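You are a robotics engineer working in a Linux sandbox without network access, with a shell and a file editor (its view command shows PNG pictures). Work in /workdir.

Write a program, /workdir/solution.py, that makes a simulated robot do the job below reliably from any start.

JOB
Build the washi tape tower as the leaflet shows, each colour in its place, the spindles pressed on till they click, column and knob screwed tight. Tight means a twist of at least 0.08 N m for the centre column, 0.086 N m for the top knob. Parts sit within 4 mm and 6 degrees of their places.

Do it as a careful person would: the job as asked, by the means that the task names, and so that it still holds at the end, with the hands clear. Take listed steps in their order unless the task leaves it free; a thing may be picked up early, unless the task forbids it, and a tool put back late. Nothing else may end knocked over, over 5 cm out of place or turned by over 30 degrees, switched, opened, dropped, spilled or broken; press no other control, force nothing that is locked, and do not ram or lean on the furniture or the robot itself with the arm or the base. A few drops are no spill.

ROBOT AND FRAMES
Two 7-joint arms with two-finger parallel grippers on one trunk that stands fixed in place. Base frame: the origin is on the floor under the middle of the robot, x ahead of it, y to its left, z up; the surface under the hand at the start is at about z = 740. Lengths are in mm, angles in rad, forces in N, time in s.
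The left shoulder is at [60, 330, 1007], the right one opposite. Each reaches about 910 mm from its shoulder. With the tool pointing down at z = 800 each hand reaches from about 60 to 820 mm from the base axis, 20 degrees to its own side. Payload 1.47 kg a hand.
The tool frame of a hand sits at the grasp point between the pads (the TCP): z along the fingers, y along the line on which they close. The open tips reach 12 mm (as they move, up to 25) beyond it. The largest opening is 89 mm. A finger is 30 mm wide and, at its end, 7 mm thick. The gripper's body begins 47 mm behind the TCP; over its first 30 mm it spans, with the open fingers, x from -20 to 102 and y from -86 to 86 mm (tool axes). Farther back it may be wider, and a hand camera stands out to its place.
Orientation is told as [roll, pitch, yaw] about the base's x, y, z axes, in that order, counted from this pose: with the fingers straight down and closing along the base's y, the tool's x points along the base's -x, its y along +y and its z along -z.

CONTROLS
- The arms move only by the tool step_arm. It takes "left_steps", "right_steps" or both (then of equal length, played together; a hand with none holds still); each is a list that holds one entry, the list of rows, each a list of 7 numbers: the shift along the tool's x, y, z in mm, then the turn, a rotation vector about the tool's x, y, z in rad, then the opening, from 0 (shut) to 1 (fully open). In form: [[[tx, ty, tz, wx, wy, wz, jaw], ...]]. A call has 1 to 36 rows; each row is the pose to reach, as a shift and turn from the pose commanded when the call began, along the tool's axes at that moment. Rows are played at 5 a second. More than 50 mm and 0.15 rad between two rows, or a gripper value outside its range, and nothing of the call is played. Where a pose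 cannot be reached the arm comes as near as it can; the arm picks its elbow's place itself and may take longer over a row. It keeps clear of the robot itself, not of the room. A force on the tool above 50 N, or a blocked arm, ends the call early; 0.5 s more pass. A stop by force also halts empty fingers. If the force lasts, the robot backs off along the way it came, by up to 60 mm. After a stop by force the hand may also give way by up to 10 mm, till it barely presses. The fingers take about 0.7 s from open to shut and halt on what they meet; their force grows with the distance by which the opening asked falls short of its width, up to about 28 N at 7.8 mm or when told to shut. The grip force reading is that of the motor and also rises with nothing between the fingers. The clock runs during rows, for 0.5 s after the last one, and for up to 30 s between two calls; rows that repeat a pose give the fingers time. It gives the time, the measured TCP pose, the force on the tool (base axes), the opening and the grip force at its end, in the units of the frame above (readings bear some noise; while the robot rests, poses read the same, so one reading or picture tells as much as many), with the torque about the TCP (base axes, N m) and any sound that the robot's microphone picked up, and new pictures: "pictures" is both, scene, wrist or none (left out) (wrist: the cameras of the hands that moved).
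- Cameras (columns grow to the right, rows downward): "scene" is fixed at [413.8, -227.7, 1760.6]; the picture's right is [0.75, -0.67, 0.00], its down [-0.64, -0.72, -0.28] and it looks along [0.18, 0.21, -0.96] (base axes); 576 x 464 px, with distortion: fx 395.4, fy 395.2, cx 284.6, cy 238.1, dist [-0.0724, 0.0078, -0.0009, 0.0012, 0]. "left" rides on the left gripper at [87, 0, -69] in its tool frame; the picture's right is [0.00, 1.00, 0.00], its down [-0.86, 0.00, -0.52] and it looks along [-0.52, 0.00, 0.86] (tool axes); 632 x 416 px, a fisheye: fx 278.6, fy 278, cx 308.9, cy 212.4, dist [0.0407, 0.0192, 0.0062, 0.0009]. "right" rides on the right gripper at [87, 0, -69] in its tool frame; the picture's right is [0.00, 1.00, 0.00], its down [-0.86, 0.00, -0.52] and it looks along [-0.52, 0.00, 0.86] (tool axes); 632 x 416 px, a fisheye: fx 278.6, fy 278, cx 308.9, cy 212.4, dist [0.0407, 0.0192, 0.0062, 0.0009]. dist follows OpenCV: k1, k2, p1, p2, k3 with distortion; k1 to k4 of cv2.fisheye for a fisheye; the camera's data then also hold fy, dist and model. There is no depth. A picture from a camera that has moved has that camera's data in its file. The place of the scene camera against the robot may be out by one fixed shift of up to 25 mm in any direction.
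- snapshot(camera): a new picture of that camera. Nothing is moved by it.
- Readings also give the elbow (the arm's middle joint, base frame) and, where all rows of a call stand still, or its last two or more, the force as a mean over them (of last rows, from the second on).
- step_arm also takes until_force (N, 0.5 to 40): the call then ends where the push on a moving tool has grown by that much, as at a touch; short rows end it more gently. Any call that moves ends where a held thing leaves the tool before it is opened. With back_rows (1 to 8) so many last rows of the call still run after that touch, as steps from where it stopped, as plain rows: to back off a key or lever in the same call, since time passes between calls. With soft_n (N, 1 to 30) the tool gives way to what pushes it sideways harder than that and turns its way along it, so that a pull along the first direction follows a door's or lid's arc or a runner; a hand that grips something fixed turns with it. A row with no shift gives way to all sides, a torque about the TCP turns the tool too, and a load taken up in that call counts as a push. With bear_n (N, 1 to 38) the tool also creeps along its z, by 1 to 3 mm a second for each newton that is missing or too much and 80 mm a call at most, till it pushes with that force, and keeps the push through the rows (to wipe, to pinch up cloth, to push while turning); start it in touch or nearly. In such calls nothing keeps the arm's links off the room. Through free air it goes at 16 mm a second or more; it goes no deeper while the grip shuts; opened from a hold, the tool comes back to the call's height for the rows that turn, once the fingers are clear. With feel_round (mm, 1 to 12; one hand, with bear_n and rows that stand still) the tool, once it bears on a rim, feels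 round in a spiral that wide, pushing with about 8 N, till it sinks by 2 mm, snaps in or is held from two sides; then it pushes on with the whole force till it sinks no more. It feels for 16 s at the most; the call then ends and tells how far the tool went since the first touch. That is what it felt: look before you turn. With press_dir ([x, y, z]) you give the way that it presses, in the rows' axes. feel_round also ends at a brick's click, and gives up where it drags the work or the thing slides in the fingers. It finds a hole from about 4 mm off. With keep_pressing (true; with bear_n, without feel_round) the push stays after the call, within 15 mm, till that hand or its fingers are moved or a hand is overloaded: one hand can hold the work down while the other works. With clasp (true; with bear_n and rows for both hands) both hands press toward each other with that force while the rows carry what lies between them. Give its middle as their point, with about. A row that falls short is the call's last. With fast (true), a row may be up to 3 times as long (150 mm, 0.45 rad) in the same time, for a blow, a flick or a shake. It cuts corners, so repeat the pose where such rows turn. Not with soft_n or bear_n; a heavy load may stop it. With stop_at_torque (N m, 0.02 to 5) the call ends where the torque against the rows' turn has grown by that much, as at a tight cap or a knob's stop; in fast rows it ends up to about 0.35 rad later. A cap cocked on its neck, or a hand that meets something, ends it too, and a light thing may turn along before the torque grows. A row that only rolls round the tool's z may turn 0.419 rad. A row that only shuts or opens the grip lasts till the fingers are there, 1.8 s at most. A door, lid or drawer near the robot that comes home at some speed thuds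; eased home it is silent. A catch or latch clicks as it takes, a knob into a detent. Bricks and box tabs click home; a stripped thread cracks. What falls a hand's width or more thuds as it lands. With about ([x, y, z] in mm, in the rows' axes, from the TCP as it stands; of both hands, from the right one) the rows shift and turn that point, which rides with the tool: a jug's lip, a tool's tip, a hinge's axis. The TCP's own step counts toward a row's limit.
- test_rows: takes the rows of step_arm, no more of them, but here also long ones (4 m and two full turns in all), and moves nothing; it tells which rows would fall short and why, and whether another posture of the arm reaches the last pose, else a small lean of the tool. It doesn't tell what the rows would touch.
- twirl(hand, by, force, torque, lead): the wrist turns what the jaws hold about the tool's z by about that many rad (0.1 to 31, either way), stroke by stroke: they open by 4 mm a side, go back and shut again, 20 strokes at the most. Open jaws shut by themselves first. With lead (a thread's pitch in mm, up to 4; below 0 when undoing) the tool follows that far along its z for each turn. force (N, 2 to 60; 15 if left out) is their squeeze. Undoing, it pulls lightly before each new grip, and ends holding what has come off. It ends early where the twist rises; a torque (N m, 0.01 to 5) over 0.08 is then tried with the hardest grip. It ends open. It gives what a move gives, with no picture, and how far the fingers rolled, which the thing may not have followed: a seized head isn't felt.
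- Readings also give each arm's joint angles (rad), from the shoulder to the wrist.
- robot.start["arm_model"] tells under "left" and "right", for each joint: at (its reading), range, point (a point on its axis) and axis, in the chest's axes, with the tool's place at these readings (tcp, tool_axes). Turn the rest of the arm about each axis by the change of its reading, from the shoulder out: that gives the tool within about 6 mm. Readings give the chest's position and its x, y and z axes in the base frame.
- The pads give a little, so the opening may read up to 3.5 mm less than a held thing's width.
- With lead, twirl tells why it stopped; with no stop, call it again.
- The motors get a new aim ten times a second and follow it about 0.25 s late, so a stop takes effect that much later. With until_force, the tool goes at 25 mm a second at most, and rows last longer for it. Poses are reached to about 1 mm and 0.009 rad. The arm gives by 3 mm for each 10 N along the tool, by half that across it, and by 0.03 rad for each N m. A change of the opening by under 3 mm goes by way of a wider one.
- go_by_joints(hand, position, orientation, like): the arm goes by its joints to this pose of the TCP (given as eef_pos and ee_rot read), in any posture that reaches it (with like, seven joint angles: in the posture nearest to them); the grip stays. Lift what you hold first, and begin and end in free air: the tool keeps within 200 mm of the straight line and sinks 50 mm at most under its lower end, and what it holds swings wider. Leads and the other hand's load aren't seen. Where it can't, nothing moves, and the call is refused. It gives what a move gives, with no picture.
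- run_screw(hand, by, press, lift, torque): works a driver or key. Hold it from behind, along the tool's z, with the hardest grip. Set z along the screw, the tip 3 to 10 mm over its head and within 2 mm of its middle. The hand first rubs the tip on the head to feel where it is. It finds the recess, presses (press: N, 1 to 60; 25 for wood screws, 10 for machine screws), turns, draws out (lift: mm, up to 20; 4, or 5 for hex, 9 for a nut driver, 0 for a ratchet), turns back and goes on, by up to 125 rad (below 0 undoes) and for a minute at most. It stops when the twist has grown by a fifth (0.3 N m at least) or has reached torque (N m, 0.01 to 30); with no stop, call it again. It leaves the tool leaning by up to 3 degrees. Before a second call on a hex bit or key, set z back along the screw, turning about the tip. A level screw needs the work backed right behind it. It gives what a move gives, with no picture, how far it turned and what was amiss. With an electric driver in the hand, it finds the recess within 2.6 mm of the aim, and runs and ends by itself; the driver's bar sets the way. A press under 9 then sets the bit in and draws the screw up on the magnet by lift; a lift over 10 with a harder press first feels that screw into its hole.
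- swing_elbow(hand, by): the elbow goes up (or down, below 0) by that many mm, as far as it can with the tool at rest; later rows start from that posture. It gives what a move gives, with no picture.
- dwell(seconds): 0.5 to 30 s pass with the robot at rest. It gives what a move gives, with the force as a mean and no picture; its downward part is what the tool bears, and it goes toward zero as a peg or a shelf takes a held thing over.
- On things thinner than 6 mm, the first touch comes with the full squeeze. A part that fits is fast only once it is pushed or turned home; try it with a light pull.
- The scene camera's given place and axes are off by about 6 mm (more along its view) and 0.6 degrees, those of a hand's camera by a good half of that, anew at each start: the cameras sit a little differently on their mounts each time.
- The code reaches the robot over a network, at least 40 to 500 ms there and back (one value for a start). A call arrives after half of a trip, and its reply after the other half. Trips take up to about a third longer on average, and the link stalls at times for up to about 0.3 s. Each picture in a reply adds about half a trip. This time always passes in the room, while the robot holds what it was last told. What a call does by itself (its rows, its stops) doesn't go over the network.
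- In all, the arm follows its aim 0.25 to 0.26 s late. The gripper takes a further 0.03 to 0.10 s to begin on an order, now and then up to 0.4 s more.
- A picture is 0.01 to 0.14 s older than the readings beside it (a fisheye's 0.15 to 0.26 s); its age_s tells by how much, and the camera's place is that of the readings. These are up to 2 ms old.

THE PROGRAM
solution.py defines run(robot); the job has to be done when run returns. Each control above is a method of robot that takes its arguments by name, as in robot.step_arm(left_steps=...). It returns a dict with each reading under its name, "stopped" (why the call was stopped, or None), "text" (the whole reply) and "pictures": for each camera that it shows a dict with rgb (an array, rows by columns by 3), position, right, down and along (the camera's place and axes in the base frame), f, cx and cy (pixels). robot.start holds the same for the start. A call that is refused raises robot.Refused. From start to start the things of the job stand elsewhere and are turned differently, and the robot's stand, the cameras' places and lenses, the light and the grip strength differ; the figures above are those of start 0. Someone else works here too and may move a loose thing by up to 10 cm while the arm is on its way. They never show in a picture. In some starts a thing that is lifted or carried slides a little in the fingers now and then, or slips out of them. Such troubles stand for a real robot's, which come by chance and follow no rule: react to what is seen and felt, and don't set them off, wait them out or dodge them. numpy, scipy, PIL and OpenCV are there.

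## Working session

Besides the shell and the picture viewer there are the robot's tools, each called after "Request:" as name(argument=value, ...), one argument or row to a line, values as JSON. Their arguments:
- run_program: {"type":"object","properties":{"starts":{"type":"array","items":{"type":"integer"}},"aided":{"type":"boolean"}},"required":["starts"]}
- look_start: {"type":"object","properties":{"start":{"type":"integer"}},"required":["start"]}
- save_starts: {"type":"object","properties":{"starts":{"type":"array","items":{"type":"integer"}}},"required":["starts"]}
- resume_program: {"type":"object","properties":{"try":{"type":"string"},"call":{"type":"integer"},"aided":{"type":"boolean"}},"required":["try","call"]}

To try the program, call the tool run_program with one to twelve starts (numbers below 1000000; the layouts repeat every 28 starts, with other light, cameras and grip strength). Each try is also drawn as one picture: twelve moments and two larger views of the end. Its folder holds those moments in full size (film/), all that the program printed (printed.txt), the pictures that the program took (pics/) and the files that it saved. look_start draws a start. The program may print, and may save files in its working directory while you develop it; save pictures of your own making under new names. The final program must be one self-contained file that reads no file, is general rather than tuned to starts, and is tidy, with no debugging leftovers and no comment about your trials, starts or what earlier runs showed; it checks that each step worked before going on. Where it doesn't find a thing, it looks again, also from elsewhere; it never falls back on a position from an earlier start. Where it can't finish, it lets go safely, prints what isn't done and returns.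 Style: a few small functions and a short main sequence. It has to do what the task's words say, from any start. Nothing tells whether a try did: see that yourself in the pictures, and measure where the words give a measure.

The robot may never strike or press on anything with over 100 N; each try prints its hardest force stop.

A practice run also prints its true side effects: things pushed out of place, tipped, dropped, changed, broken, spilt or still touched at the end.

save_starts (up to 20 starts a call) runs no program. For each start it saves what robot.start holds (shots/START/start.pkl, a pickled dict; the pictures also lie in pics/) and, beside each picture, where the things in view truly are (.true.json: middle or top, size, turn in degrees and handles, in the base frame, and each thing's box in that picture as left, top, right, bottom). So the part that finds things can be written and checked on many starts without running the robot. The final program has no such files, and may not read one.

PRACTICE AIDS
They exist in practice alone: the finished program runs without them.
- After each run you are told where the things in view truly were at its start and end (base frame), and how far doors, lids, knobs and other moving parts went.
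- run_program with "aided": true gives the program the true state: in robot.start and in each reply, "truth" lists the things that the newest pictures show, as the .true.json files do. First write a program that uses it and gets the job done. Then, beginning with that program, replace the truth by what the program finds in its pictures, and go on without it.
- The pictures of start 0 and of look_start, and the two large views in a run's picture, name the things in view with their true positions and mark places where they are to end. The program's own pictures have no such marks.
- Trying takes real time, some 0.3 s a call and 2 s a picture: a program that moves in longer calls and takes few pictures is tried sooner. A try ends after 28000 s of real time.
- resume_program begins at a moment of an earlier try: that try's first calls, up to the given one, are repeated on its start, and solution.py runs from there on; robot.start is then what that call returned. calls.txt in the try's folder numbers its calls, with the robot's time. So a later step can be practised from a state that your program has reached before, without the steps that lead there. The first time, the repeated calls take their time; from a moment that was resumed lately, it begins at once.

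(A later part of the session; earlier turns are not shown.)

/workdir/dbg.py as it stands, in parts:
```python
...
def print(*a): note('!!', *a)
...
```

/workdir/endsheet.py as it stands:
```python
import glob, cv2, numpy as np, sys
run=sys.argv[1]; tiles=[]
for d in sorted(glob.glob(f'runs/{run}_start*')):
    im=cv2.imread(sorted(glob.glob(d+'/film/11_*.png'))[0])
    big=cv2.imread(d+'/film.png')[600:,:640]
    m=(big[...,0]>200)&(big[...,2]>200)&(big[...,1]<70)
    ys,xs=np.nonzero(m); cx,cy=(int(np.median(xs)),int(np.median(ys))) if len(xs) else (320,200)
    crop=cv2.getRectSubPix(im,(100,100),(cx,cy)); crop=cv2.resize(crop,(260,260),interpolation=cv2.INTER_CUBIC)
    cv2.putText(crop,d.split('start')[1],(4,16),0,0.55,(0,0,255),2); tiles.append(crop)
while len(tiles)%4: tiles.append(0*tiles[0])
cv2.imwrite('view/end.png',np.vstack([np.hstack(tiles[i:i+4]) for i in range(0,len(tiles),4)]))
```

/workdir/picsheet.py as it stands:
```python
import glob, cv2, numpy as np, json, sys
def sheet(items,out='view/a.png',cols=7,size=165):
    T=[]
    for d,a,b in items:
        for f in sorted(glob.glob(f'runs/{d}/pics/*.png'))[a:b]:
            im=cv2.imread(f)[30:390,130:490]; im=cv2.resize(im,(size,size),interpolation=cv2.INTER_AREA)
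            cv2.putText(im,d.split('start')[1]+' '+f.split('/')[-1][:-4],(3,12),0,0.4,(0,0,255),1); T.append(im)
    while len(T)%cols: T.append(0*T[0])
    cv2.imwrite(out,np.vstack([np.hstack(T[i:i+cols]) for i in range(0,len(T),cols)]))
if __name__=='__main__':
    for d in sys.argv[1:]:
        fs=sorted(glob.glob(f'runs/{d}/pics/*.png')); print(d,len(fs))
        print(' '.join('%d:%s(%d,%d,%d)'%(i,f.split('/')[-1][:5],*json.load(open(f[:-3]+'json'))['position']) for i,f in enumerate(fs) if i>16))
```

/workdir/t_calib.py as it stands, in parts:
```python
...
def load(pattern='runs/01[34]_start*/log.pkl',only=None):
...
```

Request:
run_program(
  starts=[4032,4034,4038,4040,4041,4044,4045,4047,4049,4055,4058,4059],
)

```text
start 4032: the program ran to its end; ended at 979 s after 351 calls; force stops 0; side effects: none; picture: runs/029_start4032/film.png
truly, at the start (base frame, mm): tower base middle [632.0, -39.0, 767.0], turned -90.0 degrees; new washi roll middle [476.0, -11.0, 756.0], turned 125.0 degrees; new washi roll middle [602.0, 324.0, 747.0], turned -80.0 degrees; new washi roll middle [852.0, 208.0, 747.0], turned -13.0 degrees; new washi roll middle [767.0, 18.0, 756.0], turned -138.0 degrees; new washi roll middle [374.0, 214.0, 747.0], turned 173.0 degrees; new washi roll middle [723.0, 216.0, 756.0], turned -168.0 degrees; new washi roll middle [655.0, 230.0, 756.0], turned 111.0 degrees; new washi roll middle [519.0, 319.0, 747.0], turned 178.0 degrees; new washi roll middle [626.0, 158.0, 756.0], turned 138.0 degrees; three-armed crown middle [704.0, -211.0, 753.0], turned 31.0 degrees; brass collar middle [546.0, -278.0, 753.0], turned -79.0 degrees; centre column middle [476.0, -210.0, 790.0], turned -157.0 degrees; tape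 spindle middle [412.0, -152.0, 774.0], turned 66.0 degrees; tape spindle middle [482.0, -258.0, 782.0], turned 83.0 degrees; tape spindle middle [494.0, 81.0, 782.0], turned -2.0 degrees
truly, at the end (base frame, mm): tower base middle [632.0, -39.0, 767.0], turned -90.0 degrees; new washi roll middle [657.0, 3.0, 780.0], turned 62.0 degrees; new washi roll middle [658.0, 6.0, 795.0], turned -164.0 degrees; new washi roll middle [658.0, 4.0, 810.0], turned -48.0 degrees; new washi roll middle [582.0, -39.0, 780.0], turned -138.0 degrees; new washi roll middle [582.0, -40.0, 795.0], turned 166.0 degrees; new washi roll middle [582.0, -38.0, 810.0], turned 169.0 degrees; new washi roll middle [657.0, -84.0, 780.0], turned 75.0 degrees; new washi roll middle [657.0, -83.0, 795.0], turned 144.0 degrees; new washi roll middle [656.0, -82.0, 810.0], turned 115.0 degrees; three-armed crown middle [638.0, -50.0, 833.0], turned 30.0 degrees; brass collar middle [633.0, -39.0, 842.0], turned -63.0 degrees; centre column middle [632.0, -39.0, 814.0], turned -153.0 degrees; tape spindle middle [582.0, -39.0, 806.0], turned 68.0 degrees; tape spindle middle [657.0, 4.0, 806.0], turned 107.0 degrees; tape spindle middle [657.0, -82.0, 806.0], turned -76.0 degrees
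The tower is built.

start 4034: the program ran to its end; ended at 879 s after 310 calls; force stops 0; side effects: none; picture: runs/029_start4034/film.png
truly, at the start (base frame, mm): tower base middle [624.0, -86.0, 767.0], turned 2.0 degrees; new washi roll middle [765.0, -82.0, 756.0], turned 116.0 degrees; new washi roll middle [661.0, 284.0, 747.0], turned -90.0 degrees; new washi roll middle [481.0, 185.0, 756.0], turned -10.0 degrees; new washi roll middle [742.0, 240.0, 756.0], turned 76.0 degrees; new washi roll middle [555.0, 327.0, 747.0], turned 56.0 degrees; new washi roll middle [641.0, 86.0, 756.0], turned 30.0 degrees; new washi roll middle [746.0, 8.0, 756.0], turned -2.0 degrees; new washi roll middle [486.0, -109.0, 756.0], turned 12.0 degrees; new washi roll middle [365.0, 63.0, 747.0], turned 154.0 degrees; three-armed crown middle [685.0, -244.0, 753.0], turned -90.0 degrees; brass collar middle [455.0, -288.0, 750.0], turned -45.0 degrees; centre column middle [535.0, -276.0, 790.0], turned 90.0 degrees; tape spindle middle [468.0, -378.0, 774.0], turned -98.0 degrees; tape spindle middle [468.0, -227.0, 782.0], turned -89.0 degrees; tape spindle middle [410.0, -106.0, 774.0], turned -150.0 degrees
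truly, at the end (base frame, mm): tower base middle [624.0, -86.0, 767.0], turned 2.0 degrees; new washi roll middle [580.0, -63.0, 780.0], turned 62.0 degrees; new washi roll middle [579.0, -63.0, 795.0], turned -171.0 degrees; new washi roll middle [580.0, -62.0, 810.0], turned -25.0 degrees; new washi roll middle [626.0, -136.0, 780.0], turned 2.0 degrees; new washi roll middle [626.0, -136.0, 795.0], turned 151.0 degrees; new washi roll middle [626.0, -136.0, 810.0], turned -39.0 degrees; new washi roll middle [666.0, -59.0, 780.0], turned 28.0 degrees; new washi roll middle [666.0, -59.0, 795.0], turned 7.0 degrees; new washi roll middle [665.0, -59.0, 810.0], turned 125.0 degrees; three-armed crown middle [612.0, -79.0, 833.0], turned -118.0 degrees; brass collar middle [623.0, -86.0, 842.0], turned -83.0 degrees; centre column middle [624.0, -86.0, 814.0], turned 103.0 degrees; tape spindle middle [579.0, -63.0, 806.0], turned -85.0 degrees; tape spindle middle [666.0, -59.0, 806.0], turned -85.0 degrees; tape spindle middle [626.0, -136.0, 806.0], turned -125.0 degrees
The tower is built.

start 4038: the program ran to its end; ended at 1201 s after 448 calls; force stops 0; side effects: none; picture: runs/029_start4038/film.png
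truly, at the start (base frame, mm): tower base middle [632.0, 11.0, 767.0], turned -90.0 degrees; new washi roll middle [621.0, 263.0, 756.0], turned 8.0 degrees; new washi roll middle [526.0, 254.0, 756.0], turned 180.0 degrees; new washi roll middle [471.0, 167.0, 756.0], turned 52.0 degrees; new washi roll middle [850.0, 255.0, 747.0], turned -68.0 degrees; new washi roll middle [609.0, 400.0, 747.0], turned -160.0 degrees; new washi roll middle [762.0, 126.0, 756.0], turned -39.0 degrees; new washi roll middle [519.0, 372.0, 747.0], turned 85.0 degrees; new washi roll middle [446.0, -187.0, 753.0], turned -103.0 degrees; new washi roll middle [699.0, 288.0, 756.0], turned 121.0 degrees; three-armed crown middle [729.0, -237.0, 753.0], turned -166.0 degrees; brass collar middle [668.0, 165.0, 753.0], turned -56.0 degrees; centre column middle [553.0, -193.0, 790.0], turned 163.0 degrees; tape spindle middle [550.0, -355.0, 774.0], turned 128.0 degrees; tape spindle middle [412.0, -2.0, 774.0], turned 34.0 degrees; tape spindle middle [467.0, 53.0, 782.0], turned 76.0 degrees
truly, at the end (base frame, mm): tower base middle [632.0, 11.0, 767.0], turned -90.0 degrees; new washi roll middle [656.0, 53.0, 780.0], turned -87.0 degrees; new washi roll middle [657.0, 55.0, 795.0], turned -154.0 degrees; new washi roll middle [658.0, 54.0, 810.0], turned 92.0 degrees; new washi roll middle [583.0, 11.0, 780.0], turned -83.0 degrees; new washi roll middle [582.0, 12.0, 795.0], turned 164.0 degrees; new washi roll middle [583.0, 11.0, 810.0], turned -33.0 degrees; new washi roll middle [657.0, -33.0, 780.0], turned 15.0 degrees; new washi roll middle [658.0, -32.0, 795.0], turned -119.0 degrees; new washi roll middle [658.0, -32.0, 810.0], turned -155.0 degrees; three-armed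 crown middle [638.0, 21.0, 833.0], turned 150.0 degrees; tape spindle middle [657.0, 54.0, 806.0], turned 35.0 degrees; tape spindle middle [582.0, 11.0, 806.0], turned 14.0 degrees; tape spindle middle [657.0, -32.0, 806.0], turned 11.0 degrees; top knob middle [632.0, 11.0, 859.0], turned -156.0 degrees
Trying again: the black roll has shifted in the fingers.
Trying again: the knob is not where it was.
The tower is built.

start 4040: the program ran to its end; ended at 1026 s after 331 calls; force stops 0; side effects: none; picture: runs/029_start4040/film.png
truly, at the start (base frame, mm): tower base middle [632.0, -139.0, 767.0], turned -90.0 degrees; new washi roll middle [579.0, 163.0, 755.0], turned 139.0 degrees; new washi roll middle [530.0, -267.0, 756.0], turned -146.0 degrees; new washi roll middle [707.0, 60.0, 756.0], turned 6.0 degrees; new washi roll middle [803.0, 246.0, 747.0], turned 135.0 degrees; new washi roll middle [400.0, 95.0, 747.0], turned -49.0 degrees; new washi roll middle [572.0, 237.0, 747.0], turned 49.0 degrees; new washi roll middle [599.0, 77.0, 756.0], turned -141.0 degrees; new washi roll middle [457.0, -19.0, 755.0], turned 139.0 degrees; new washi roll middle [694.0, 224.0, 747.0], turned 121.0 degrees; three-armed crown middle [382.0, -343.0, 744.0], turned -90.0 degrees; brass collar middle [586.0, -260.0, 753.0], turned -6.0 degrees; centre column middle [679.0, -320.0, 790.0], turned -135.0 degrees; tape spindle middle [415.0, -125.0, 774.0], turned 129.0 degrees; tape spindle middle [520.0, -335.0, 782.0], turned -170.0 degrees; tape spindle middle [440.0, -179.0, 774.0], turned -18.0 degrees
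truly, at the end (base frame, mm): tower base middle [632.0, -140.0, 767.0], turned -90.0 degrees; new washi roll middle [656.0, -96.0, 780.0], turned -30.0 degrees; new washi roll middle [658.0, -97.0, 795.0], turned -125.0 degrees; new washi roll middle [656.0, -95.0, 810.0], turned 33.0 degrees; new washi roll middle [582.0, -139.0, 780.0], turned 134.0 degrees; new washi roll middle [581.0, -139.0, 795.0], turned -81.0 degrees; new washi roll middle [582.0, -140.0, 810.0], turned 29.0 degrees; new washi roll middle [656.0, -182.0, 780.0], turned -92.0 degrees; new washi roll middle [657.0, -183.0, 795.0], turned 114.0 degrees; new washi roll middle [658.0, -182.0, 810.0], turned 86.0 degrees; three-armed crown middle [620.0, -140.0, 833.0], turned -90.0 degrees; brass collar middle [631.0, -140.0, 842.0], turned 5.0 degrees; centre column middle [632.0, -140.0, 814.0], turned -120.0 degrees; tape spindle middle [582.0, -140.0, 806.0], turned 124.0 degrees; tape spindle middle [657.0, -96.0, 806.0], turned -151.0 degrees; tape spindle middle [657.0, -183.0, 806.0], turned -1.0 degrees
The tower is built.

start 4041: the program ran to its end; ended at 1072 s after 414 calls; force stops 0; side effects: none; picture: runs/029_start4041/film.png
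truly, at the start (base frame, mm): tower base middle [682.0, 11.0, 767.0], turned -90.0 degrees; new washi roll middle [739.0, 364.0, 747.0], turned -117.0 degrees; new washi roll middle [887.0, 322.0, 747.0], turned 124.0 degrees; new washi roll middle [471.0, -15.0, 747.0], turned 170.0 degrees; new washi roll middle [597.0, 371.0, 747.0], turned -37.0 degrees; new washi roll middle [485.0, 204.0, 747.0], turned -133.0 degrees; new washi roll middle [567.0, 260.0, 756.0], turned 167.0 degrees; new washi roll middle [638.0, 179.0, 756.0], turned -27.0 degrees; new washi roll middle [500.0, 76.0, 753.0], turned -7.0 degrees; new washi roll middle [707.0, 194.0, 756.0], turned 84.0 degrees; three-armed crown middle [779.0, -218.0, 753.0], turned 77.0 degrees; brass collar middle [632.0, -368.0, 744.0], turned -160.0 degrees; centre column middle [674.0, -231.0, 790.0], turned -79.0 degrees; tape spindle middle [437.0, -133.0, 774.0], turned -105.0 degrees; tape spindle middle [744.0, -103.0, 782.0], turned -27.0 degrees; tape spindle middle [520.0, -242.0, 782.0], turned 142.0 degrees
truly, at the end (base frame, mm): tower base middle [682.0, 12.0, 767.0], turned -90.0 degrees; new washi roll middle [707.0, 56.0, 780.0], turned -67.0 degrees; new washi roll middle [707.0, 55.0, 795.0], turned 38.0 degrees; new washi roll middle [706.0, 56.0, 810.0], turned -162.0 degrees; new washi roll middle [632.0, 12.0, 780.0], turned -58.0 degrees; new washi roll middle [632.0, 12.0, 795.0], turned -139.0 degrees; new washi roll middle [632.0, 12.0, 810.0], turned 147.0 degrees; new washi roll middle [708.0, -31.0, 780.0], turned -64.0 degrees; new washi roll middle [707.0, -31.0, 795.0], turned 10.0 degrees; new washi roll middle [707.0, -32.0, 810.0], turned 62.0 degrees; three-armed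 crown middle [688.0, 2.0, 833.0], turned 30.0 degrees; brass collar middle [681.0, 12.0, 842.0], turned -125.0 degrees; centre column middle [682.0, 12.0, 814.0], turned -17.0 degrees; tape spindle middle [632.0, 12.0, 806.0], turned -103.0 degrees; tape spindle middle [707.0, -31.0, 806.0], turned -72.0 degrees; tape spindle middle [706.0, 56.0, 806.0], turned 167.0 degrees
Trying again: the knob is not where it was.
The tower is built.

start 4044: the program ran to its end; ended at 1116 s after 357 calls; force stops 0; side effects: none; picture: runs/029_start4044/film.png
truly, at the start (base frame, mm): tower base middle [650.0, 98.0, 767.0], turned 93.0 degrees; new washi roll middle [666.0, 267.0, 756.0], turned -24.0 degrees; new washi roll middle [701.0, 441.0, 747.0], turned -70.0 degrees; new washi roll middle [492.0, 414.0, 747.0], turned 100.0 degrees; new washi roll middle [744.0, 363.0, 755.0], turned -159.0 degrees; new washi roll middle [371.0, 193.0, 747.0], turned -24.0 degrees; new washi roll middle [510.0, 341.0, 756.0], turned -43.0 degrees; new washi roll middle [431.0, -78.0, 747.0], turned -163.0 degrees; new washi roll middle [519.0, 149.0, 756.0], turned -61.0 degrees; new washi roll middle [411.0, 87.0, 747.0], turned -138.0 degrees; three-armed crown middle [685.0, -144.0, 753.0], turned -90.0 degrees; brass collar middle [694.0, -49.0, 753.0], turned -10.0 degrees; centre column middle [779.0, -179.0, 790.0], turned 48.0 degrees; tape spindle middle [570.0, -105.0, 782.0], turned 176.0 degrees; tape spindle middle [735.0, -231.0, 782.0], turned -162.0 degrees; tape spindle middle [499.0, 49.0, 782.0], turned 140.0 degrees
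truly, at the end (base frame, mm): tower base middle [650.0, 98.0, 767.0], turned 92.0 degrees; new washi roll middle [626.0, 54.0, 780.0], turned 31.0 degrees; new washi roll middle [626.0, 55.0, 795.0], turned -161.0 degrees; new washi roll middle [626.0, 54.0, 810.0], turned 116.0 degrees; new washi roll middle [701.0, 101.0, 780.0], turned 146.0 degrees; new washi roll middle [700.0, 101.0, 795.0], turned -19.0 degrees; new washi roll middle [699.0, 100.0, 810.0], turned -65.0 degrees; new washi roll middle [623.0, 141.0, 780.0], turned 172.0 degrees; new washi roll middle [622.0, 141.0, 795.0], turned -56.0 degrees; new washi roll middle [624.0, 141.0, 810.0], turned -156.0 degrees; three-armed crown middle [643.0, 88.0, 833.0], turned -28.0 degrees; brass collar middle [650.0, 99.0, 842.0], turned 8.0 degrees; centre column middle [650.0, 98.0, 814.0], turned 106.0 degrees; tape spindle middle [700.0, 100.0, 806.0], turned -167.0 degrees; tape spindle middle [627.0, 54.0, 806.0], turned -84.0 degrees; tape spindle middle [623.0, 141.0, 806.0], turned 158.0 degrees
The tower is built.

start 4045: the program ran to its end; ended at 984 s after 372 calls; force stops 0; side effects: none; picture: runs/029_start4045/film.png
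truly, at the start (base frame, mm): tower base middle [632.0, -89.0, 767.0], turned -90.0 degrees; new washi roll middle [628.0, 60.0, 756.0], turned 78.0 degrees; new washi roll middle [740.0, 83.0, 756.0], turned -41.0 degrees; new washi roll middle [593.0, 169.0, 756.0], turned -147.0 degrees; new washi roll middle [442.0, 149.0, 752.0], turned 149.0 degrees; new washi roll middle [418.0, -157.0, 747.0], turned -53.0 degrees; new washi roll middle [870.0, 204.0, 747.0], turned -28.0 degrees; new washi roll middle [633.0, 286.0, 747.0], turned -130.0 degrees; new washi roll middle [411.0, 52.0, 747.0], turned -177.0 degrees; new washi roll middle [369.0, -16.0, 747.0], turned -111.0 degrees; three-armed crown middle [704.0, -360.0, 753.0], turned -95.0 degrees; brass collar middle [564.0, -237.0, 753.0], turned 48.0 degrees; centre column middle [598.0, -452.0, 781.0], turned -32.0 degrees; tape spindle middle [466.0, -230.0, 782.0], turned 65.0 degrees; tape spindle middle [430.0, -329.0, 774.0], turned -144.0 degrees; tape spindle middle [394.0, -244.0, 774.0], turned -129.0 degrees
truly, at the end (base frame, mm): tower base middle [631.0, -88.0, 767.0], turned -90.0 degrees; new washi roll middle [658.0, -45.0, 780.0], turned 12.0 degrees; new washi roll middle [658.0, -45.0, 795.0], turned -1.0 degrees; new washi roll middle [656.0, -45.0, 810.0], turned 156.0 degrees; new washi roll middle [581.0, -89.0, 780.0], turned 144.0 degrees; new washi roll middle [581.0, -89.0, 795.0], turned -61.0 degrees; new washi roll middle [581.0, -88.0, 810.0], turned -30.0 degrees; new washi roll middle [657.0, -132.0, 780.0], turned -93.0 degrees; new washi roll middle [657.0, -131.0, 795.0], turned 105.0 degrees; new washi roll middle [657.0, -132.0, 810.0], turned -139.0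 degrees; three-armed crown middle [619.0, -89.0, 833.0], turned -90.0 degrees; brass collar middle [631.0, -89.0, 842.0], turned 59.0 degrees; centre column middle [631.0, -88.0, 814.0], turned -1.0 degrees; tape spindle middle [656.0, -132.0, 806.0], turned 30.0 degrees; tape spindle middle [657.0, -45.0, 806.0], turned -119.0 degrees; tape spindle middle [581.0, -88.0, 806.0], turned -166.0 degrees
The tower is built.

start 4047: the program ran to its end; ended at 1033 s after 319 calls; force stops 0; side effects: none; picture: runs/029_start4047/film.png
truly, at the start (base frame, mm): tower base middle [611.0, -19.0, 767.0], turned -95.0 degrees; new washi roll middle [380.0, 79.0, 747.0], turned 60.0 degrees; new washi roll middle [610.0, -170.0, 756.0], turned 109.0 degrees; new washi roll middle [654.0, 316.0, 747.0], turned -170.0 degrees; new washi roll middle [695.0, 213.0, 756.0], turned 165.0 degrees; new washi roll middle [530.0, 262.0, 755.0], turned -23.0 degrees; new washi roll middle [885.0, 217.0, 747.0], turned 39.0 degrees; new washi roll middle [451.0, -155.0, 754.0], turned 0.0 degrees; new washi roll middle [478.0, -55.0, 756.0], turned -29.0 degrees; new washi roll middle [445.0, 193.0, 752.0], turned 29.0 degrees; three-armed crown middle [720.0, -271.0, 753.0], turned -113.0 degrees; brass collar middle [637.0, 125.0, 753.0], turned 21.0 degrees; centre column middle [413.0, -32.0, 781.0], turned -119.0 degrees; tape spindle middle [547.0, -198.0, 782.0], turned -6.0 degrees; tape spindle middle [410.0, -234.0, 774.0], turned 104.0 degrees; tape spindle middle [357.0, -51.0, 774.0], turned -164.0 degrees
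truly, at the end (base frame, mm): tower base middle [611.0, -19.0, 767.0], turned -95.0 degrees; new washi roll middle [640.0, 23.0, 780.0], turned 149.0 degrees; new washi roll middle [640.0, 22.0, 795.0], turned 125.0 degrees; new washi roll middle [641.0, 21.0, 810.0], turned -137.0 degrees; new washi roll middle [563.0, -15.0, 780.0], turned 153.0 degrees; new washi roll middle [560.0, -15.0, 795.0], turned -75.0 degrees; new washi roll middle [561.0, -15.0, 810.0], turned 57.0 degrees; new washi roll middle [633.0, -65.0, 780.0], turned -50.0 degrees; new washi roll middle [633.0, -65.0, 795.0], turned -36.0 degrees; new washi roll middle [632.0, -63.0, 810.0], turned 104.0 degrees; three-armed crown middle [599.0, -18.0, 833.0], turned -96.0 degrees; brass collar middle [612.0, -19.0, 842.0], turned 11.0 degrees; centre column middle [611.0, -19.0, 814.0], turned -104.0 degrees; tape spindle middle [632.0, -65.0, 806.0], turned 61.0 degrees; tape spindle middle [640.0, 22.0, 806.0], turned 115.0 degrees; tape spindle middle [561.0, -15.0, 806.0], turned -176.0 degrees
Trying again: the right hand did not get across (stopped in row 1 (right hand): the held thing left the tool; the commanded pose is now the measured one).
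The tower is built.

start 4049: the program ran to its end; ended at 1083 s after 435 calls; force stops 0; side effects: none; picture: runs/029_start4049/film.png
truly, at the start (base frame, mm): tower base middle [603.0, 70.0, 767.0], turned 90.0 degrees; new washi roll middle [836.0, 353.0, 747.0], turned -109.0 degrees; new washi roll middle [776.0, -159.0, 756.0], turned -94.0 degrees; new washi roll middle [422.0, 41.0, 747.0], turned -16.0 degrees; new washi roll middle [655.0, 302.0, 756.0], turned 132.0 degrees; new washi roll middle [370.0, -103.0, 747.0], turned 3.0 degrees; new washi roll middle [741.0, 250.0, 756.0], turned -74.0 degrees; new washi roll middle [454.0, 162.0, 754.0], turned -157.0 degrees; new washi roll middle [598.0, 202.0, 756.0], turned 131.0 degrees; new washi roll middle [486.0, 266.0, 756.0], turned -120.0 degrees; three-armed crown middle [684.0, -194.0, 753.0], turned -90.0 degrees; brass collar middle [737.0, 179.0, 753.0], turned 174.0 degrees; centre column middle [609.0, -337.0, 781.0], turned 3.0 degrees; tape spindle middle [502.0, -256.0, 782.0], turned 94.0 degrees; tape spindle middle [583.0, -61.0, 782.0], turned 90.0 degrees; tape spindle middle [545.0, -169.0, 782.0], turned -62.0 degrees
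truly, at the end (base frame, mm): tower base middle [603.0, 70.0, 767.0], turned 90.0 degrees; new washi roll middle [578.0, 27.0, 780.0], turned -67.0 degrees; new washi roll middle [578.0, 27.0, 795.0], turned -66.0 degrees; new washi roll middle [578.0, 28.0, 810.0], turned 26.0 degrees; new washi roll middle [652.0, 69.0, 780.0], turned 125.0 degrees; new washi roll middle [653.0, 71.0, 795.0], turned 44.0 degrees; new washi roll middle [653.0, 70.0, 810.0], turned -87.0 degrees; new washi roll middle [578.0, 114.0, 780.0], turned -77.0 degrees; new washi roll middle [578.0, 113.0, 795.0], turned 127.0 degrees; new washi roll middle [577.0, 114.0, 810.0], turned -129.0 degrees; three-armed crown middle [596.0, 59.0, 833.0], turned -30.0 degrees; brass collar middle [602.0, 70.0, 842.0], turned 167.0 degrees; centre column middle [603.0, 70.0, 814.0], turned 47.0 degrees; tape spindle middle [578.0, 27.0, 806.0], turned 116.0 degrees; tape spindle middle [578.0, 113.0, 806.0], turned 58.0 degrees; tape spindle middle [653.0, 70.0, 806.0], turned -57.0 degrees
Trying again: the right hand did not get across (it fell short).
Trying again: the purple roll is not in the fingers as it should be.
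Trying again: the purple roll is not in the fingers as it should be.
Trying again: the purple roll is not where it was.
The tower is built.

start 4055: the program ran to its end; ended at 1075 s after 371 calls; force stops 0; side effects: none; picture: runs/029_start4055/film.png
truly, at the start (base frame, mm): tower base middle [632.0, -39.0, 767.0], turned -90.0 degrees; new washi roll middle [605.0, 195.0, 756.0], turned -163.0 degrees; new washi roll middle [530.0, -182.0, 756.0], turned -144.0 degrees; new washi roll middle [709.0, 311.0, 747.0], turned -28.0 degrees; new washi roll middle [800.0, 214.0, 752.0], turned -179.0 degrees; new washi roll middle [322.0, 167.0, 747.0], turned 23.0 degrees; new washi roll middle [566.0, 282.0, 747.0], turned -99.0 degrees; new washi roll middle [393.0, 92.0, 747.0], turned 74.0 degrees; new washi roll middle [505.0, -280.0, 756.0], turned 120.0 degrees; new washi roll middle [510.0, -42.0, 756.0], turned -87.0 degrees; three-armed crown middle [553.0, -410.0, 744.0], turned 83.0 degrees; brass collar middle [414.0, -91.0, 744.0], turned 64.0 degrees; centre column middle [698.0, -332.0, 790.0], turned -38.0 degrees; tape spindle middle [447.0, -217.0, 774.0], turned 139.0 degrees; tape spindle middle [430.0, -38.0, 774.0], turned 144.0 degrees; tape spindle middle [419.0, -152.0, 754.0], turned 91.0 degrees
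truly, at the end (base frame, mm): tower base middle [632.0, -39.0, 767.0], turned -90.0 degrees; new washi roll middle [658.0, 5.0, 780.0], turned -98.0 degrees; new washi roll middle [658.0, 5.0, 795.0], turned -128.0 degrees; new washi roll middle [657.0, 4.0, 810.0], turned 3.0 degrees; new washi roll middle [582.0, -39.0, 780.0], turned -165.0 degrees; new washi roll middle [582.0, -39.0, 795.0], turned 17.0 degrees; new washi roll middle [582.0, -40.0, 810.0], turned -152.0 degrees; new washi roll middle [657.0, -83.0, 780.0], turned -10.0 degrees; new washi roll middle [657.0, -82.0, 795.0], turned 87.0 degrees; new washi roll middle [657.0, -82.0, 810.0], turned -133.0 degrees; three-armed crown middle [638.0, -27.0, 833.0], turned 150.0 degrees; brass collar middle [631.0, -39.0, 842.0], turned 54.0 degrees; centre column middle [632.0, -39.0, 814.0], turned -8.0 degrees; tape spindle middle [582.0, -39.0, 806.0], turned 149.0 degrees; tape spindle middle [657.0, -82.0, 806.0], turned 96.0 degrees; tape spindle middle [657.0, 5.0, 806.0], turned -149.0 degrees
The tower is built.

start 4058: the program ran to its end; ended at 955 s after 356 calls; force stops 0; side effects: none; picture: runs/029_start4058/film.png
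truly, at the start (base frame, mm): tower base middle [632.0, 11.0, 767.0], turned -90.0 degrees; new washi roll middle [381.0, 207.0, 747.0], turned 96.0 degrees; new washi roll middle [829.0, 340.0, 747.0], turned 65.0 degrees; new washi roll middle [527.0, 392.0, 747.0], turned -41.0 degrees; new washi roll middle [726.0, 237.0, 756.0], turned 110.0 degrees; new washi roll middle [563.0, 166.0, 756.0], turned 151.0 degrees; new washi roll middle [558.0, 245.0, 756.0], turned -28.0 degrees; new washi roll middle [573.0, -119.0, 756.0], turned -78.0 degrees; new washi roll middle [387.0, 143.0, 747.0], turned -97.0 degrees; new washi roll middle [641.0, 152.0, 756.0], turned 145.0 degrees; three-armed crown middle [685.0, -194.0, 753.0], turned -90.0 degrees; brass collar middle [495.0, 154.0, 753.0], turned 130.0 degrees; centre column middle [471.0, -228.0, 790.0], turned 122.0 degrees; tape spindle middle [314.0, -113.0, 774.0], turned -17.0 degrees; tape spindle middle [409.0, -221.0, 774.0], turned 140.0 degrees; tape spindle middle [776.0, -201.0, 782.0], turned 38.0 degrees
truly, at the end (base frame, mm): tower base middle [632.0, 11.0, 767.0], turned -90.0 degrees; new washi roll middle [656.0, 55.0, 780.0], turned 36.0 degrees; new washi roll middle [657.0, 54.0, 795.0], turned -40.0 degrees; new washi roll middle [657.0, 54.0, 810.0], turned -30.0 degrees; new washi roll middle [582.0, 10.0, 780.0], turned 91.0 degrees; new washi roll middle [582.0, 11.0, 795.0], turned 153.0 degrees; new washi roll middle [581.0, 11.0, 810.0], turned -46.0 degrees; new washi roll middle [657.0, -32.0, 780.0], turned -1.0 degrees; new washi roll middle [656.0, -32.0, 795.0], turned -101.0 degrees; new washi roll middle [657.0, -32.0, 810.0], turned 134.0 degrees; three-armed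 crown middle [620.0, 10.0, 833.0], turned -90.0 degrees; brass collar middle [631.0, 10.0, 842.0], turned 117.0 degrees; centre column middle [632.0, 11.0, 814.0], turned 138.0 degrees; tape spindle middle [657.0, 54.0, 806.0], turned -29.0 degrees; tape spindle middle [582.0, 11.0, 806.0], turned 156.0 degrees; tape spindle middle [657.0, -33.0, 806.0], turned -5.0 degrees
The tower is built.

start 4059: the program ran to its end; ended at 1076 s after 413 calls; force stops 0; side effects: none; picture: runs/029_start4059/film.png
truly, at the start (base frame, mm): tower base middle [632.0, 11.0, 767.0], turned -90.0 degrees; new washi roll middle [368.0, 77.0, 747.0], turned -137.0 degrees; new washi roll middle [877.0, 265.0, 747.0], turned 111.0 degrees; new washi roll middle [486.0, 123.0, 756.0], turned 7.0 degrees; new washi roll middle [641.0, 238.0, 756.0], turned -116.0 degrees; new washi roll middle [570.0, 406.0, 747.0], turned -138.0 degrees; new washi roll middle [738.0, 362.0, 747.0], turned -55.0 degrees; new washi roll middle [415.0, -102.0, 747.0], turned -26.0 degrees; new washi roll middle [706.0, 146.0, 756.0], turned -159.0 degrees; new washi roll middle [443.0, 257.0, 752.0], turned 4.0 degrees; three-armed crown middle [727.0, -201.0, 753.0], turned -169.0 degrees; brass collar middle [477.0, 199.0, 753.0], turned -40.0 degrees; centre column middle [708.0, -298.0, 781.0], turned 141.0 degrees; tape spindle middle [570.0, -126.0, 782.0], turned 18.0 degrees; tape spindle middle [435.0, 32.0, 774.0], turned -18.0 degrees; tape spindle middle [759.0, 17.0, 782.0], turned 75.0 degrees
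truly, at the end (base frame, mm): tower base middle [633.0, 10.0, 767.0], turned -89.0 degrees; new washi roll middle [658.0, 54.0, 780.0], turned 160.0 degrees; new washi roll middle [658.0, 54.0, 795.0], turned 52.0 degrees; new washi roll middle [657.0, 54.0, 810.0], turned 62.0 degrees; new washi roll middle [583.0, 9.0, 780.0], turned -119.0 degrees; new washi roll middle [583.0, 7.0, 795.0], turned -176.0 degrees; new washi roll middle [583.0, 8.0, 810.0], turned -84.0 degrees; new washi roll middle [657.0, -34.0, 780.0], turned 46.0 degrees; new washi roll middle [659.0, -34.0, 795.0], turned 180.0 degrees; new washi roll middle [660.0, -34.0, 810.0], turned 90.0 degrees; three-armed crown middle [638.0, 20.0, 833.0], turned 151.0 degrees; brass collar middle [632.0, 10.0, 842.0], turned -48.0 degrees; centre column middle [633.0, 10.0, 814.0], turned 165.0 degrees; tape spindle middle [583.0, 9.0, 806.0], turned 24.0 degrees; tape spindle middle [657.0, 53.0, 806.0], turned -33.0 degrees; tape spindle middle [659.0, -33.0, 806.0], turned 141.0 degrees
Trying again: the spindle has shifted in the fingers.
Trying again: the spindle has shifted in the fingers.
Trying again: the spindle has shifted in the fingers.
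Trying again: the spindle has shifted in the fingers.
The tower is built.
```

```bash
cd /workdir
python endsheet.py 029; python - <<'E'
import glob, json
from picsheet import sheet
R={}
for s in (4038,4041,4047,4049,4059):
    fs=sorted(glob.glob(f'runs/029_start{s}/pics/*.png')); P=[json.load(open(f[:-3]+'json'))['position'] for f in fs]
    R[s]=[i for i in range(17,len(fs)-2) if all(P[i+k][2]>1025 for k in range(3))]; print(s,len(fs),R[s])
n=lambda s:f'029_start{s}'
sheet([(n(4038),-1,None),(n(4038),R[4038][-1]-2,R[4038][-1]+1),(n(4041),R[4041][0]-2,R[4041][0]+1),(n(4047),R[4047][0]-2,R[4047][0]+5),(n(4059),R[4059][0]-2,R[4059][0]+1),(n(4059),R[4059][-1]-1,R[4059][-1]+3)],cols=7,size=160)
E
```

```text
4038 76 [45, 67]
4041 72 [63]
4047 65 [54]
4049 80 [20, 31, 35, 40]
4059 84 [27, 31, 37, 41]
```

View /workdir/view/end.png

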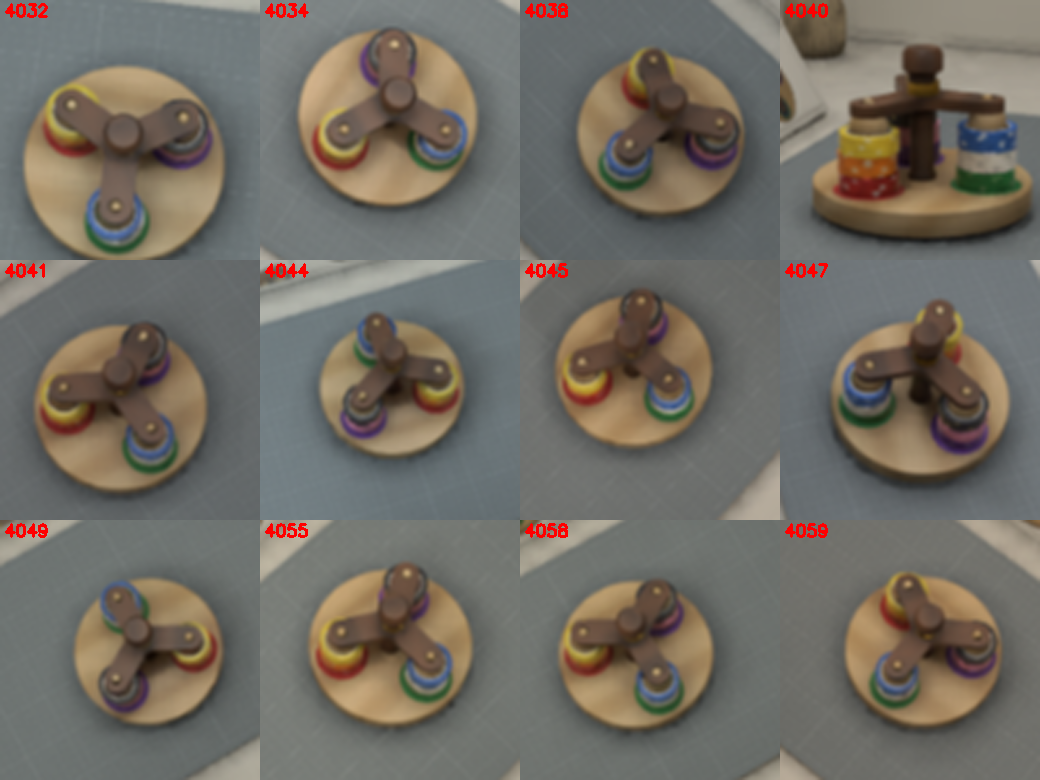

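View /workdir/view/a.png

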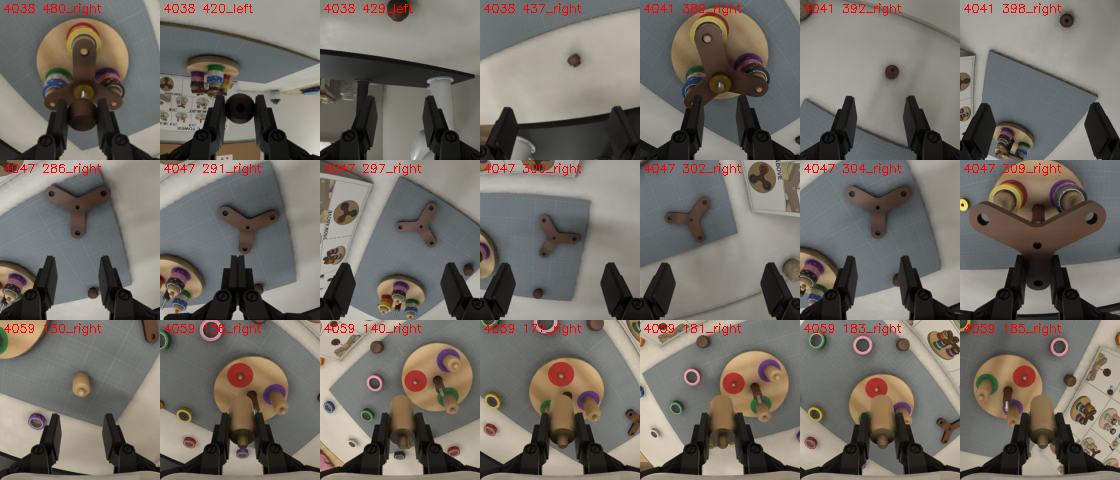

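```bash
cd /workdir && md5sum solution.py runs/028_start3043/solution.py runs/029_start4059/solution.py && grep -nE "open\(|pickle|truth|imwrite|imread|\.save|start [0-9]|TODO|debug|trial run" solution.py; grep -n "print(" solution.py; grep -nE "^(import|from) " solution.py; python -m pyflakes solution.py 2>&1 | head -3; grep -L "The tower is built" runs/02[89]_start*/printed.txt; for k in "shifted in\|swung in\|as it should be" "did not get hold" "left the tool\|slipped out" "not where it was" "Trying again"; do echo "$k: $(grep -l "$k" runs/02[89]_start*/printed.txt | wc -l) tries, $(cat runs/02[89]_start*/printed.txt | grep -c "$k") times"; done
```

```text
a1b7480b280a391f7577183b688d3fa9  solution.py
a1b7480b280a391f7577183b688d3fa9  runs/028_start3043/solution.py
a1b7480b280a391f7577183b688d3fa9  runs/029_start4059/solution.py
1371:            print(f"Looking again: {setback}.")
1390:            print(f"Trying again: {setback}.")
1418:        print("The tower is built.")
1420:        print(f"Stopped: {setback}. Not done: {', '.join(step.name for step in STEPS if step not in bench.built)}.")
7:import contextlib
8:import functools
9:import itertools
11:import cv2
12:import numpy as np
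13:from scipy import ndimage
14:from scipy.spatial.transform import Rotation
python3.13: No module named pyflakes
shifted in\|swung in\|as it should be: 6 tries, 11 times
did not get hold: 4 tries, 4 times
left the tool\|slipped out: 1 tries, 1 times
not where it was: 5 tries, 5 times
Trying again: 12 tries, 24 times
```

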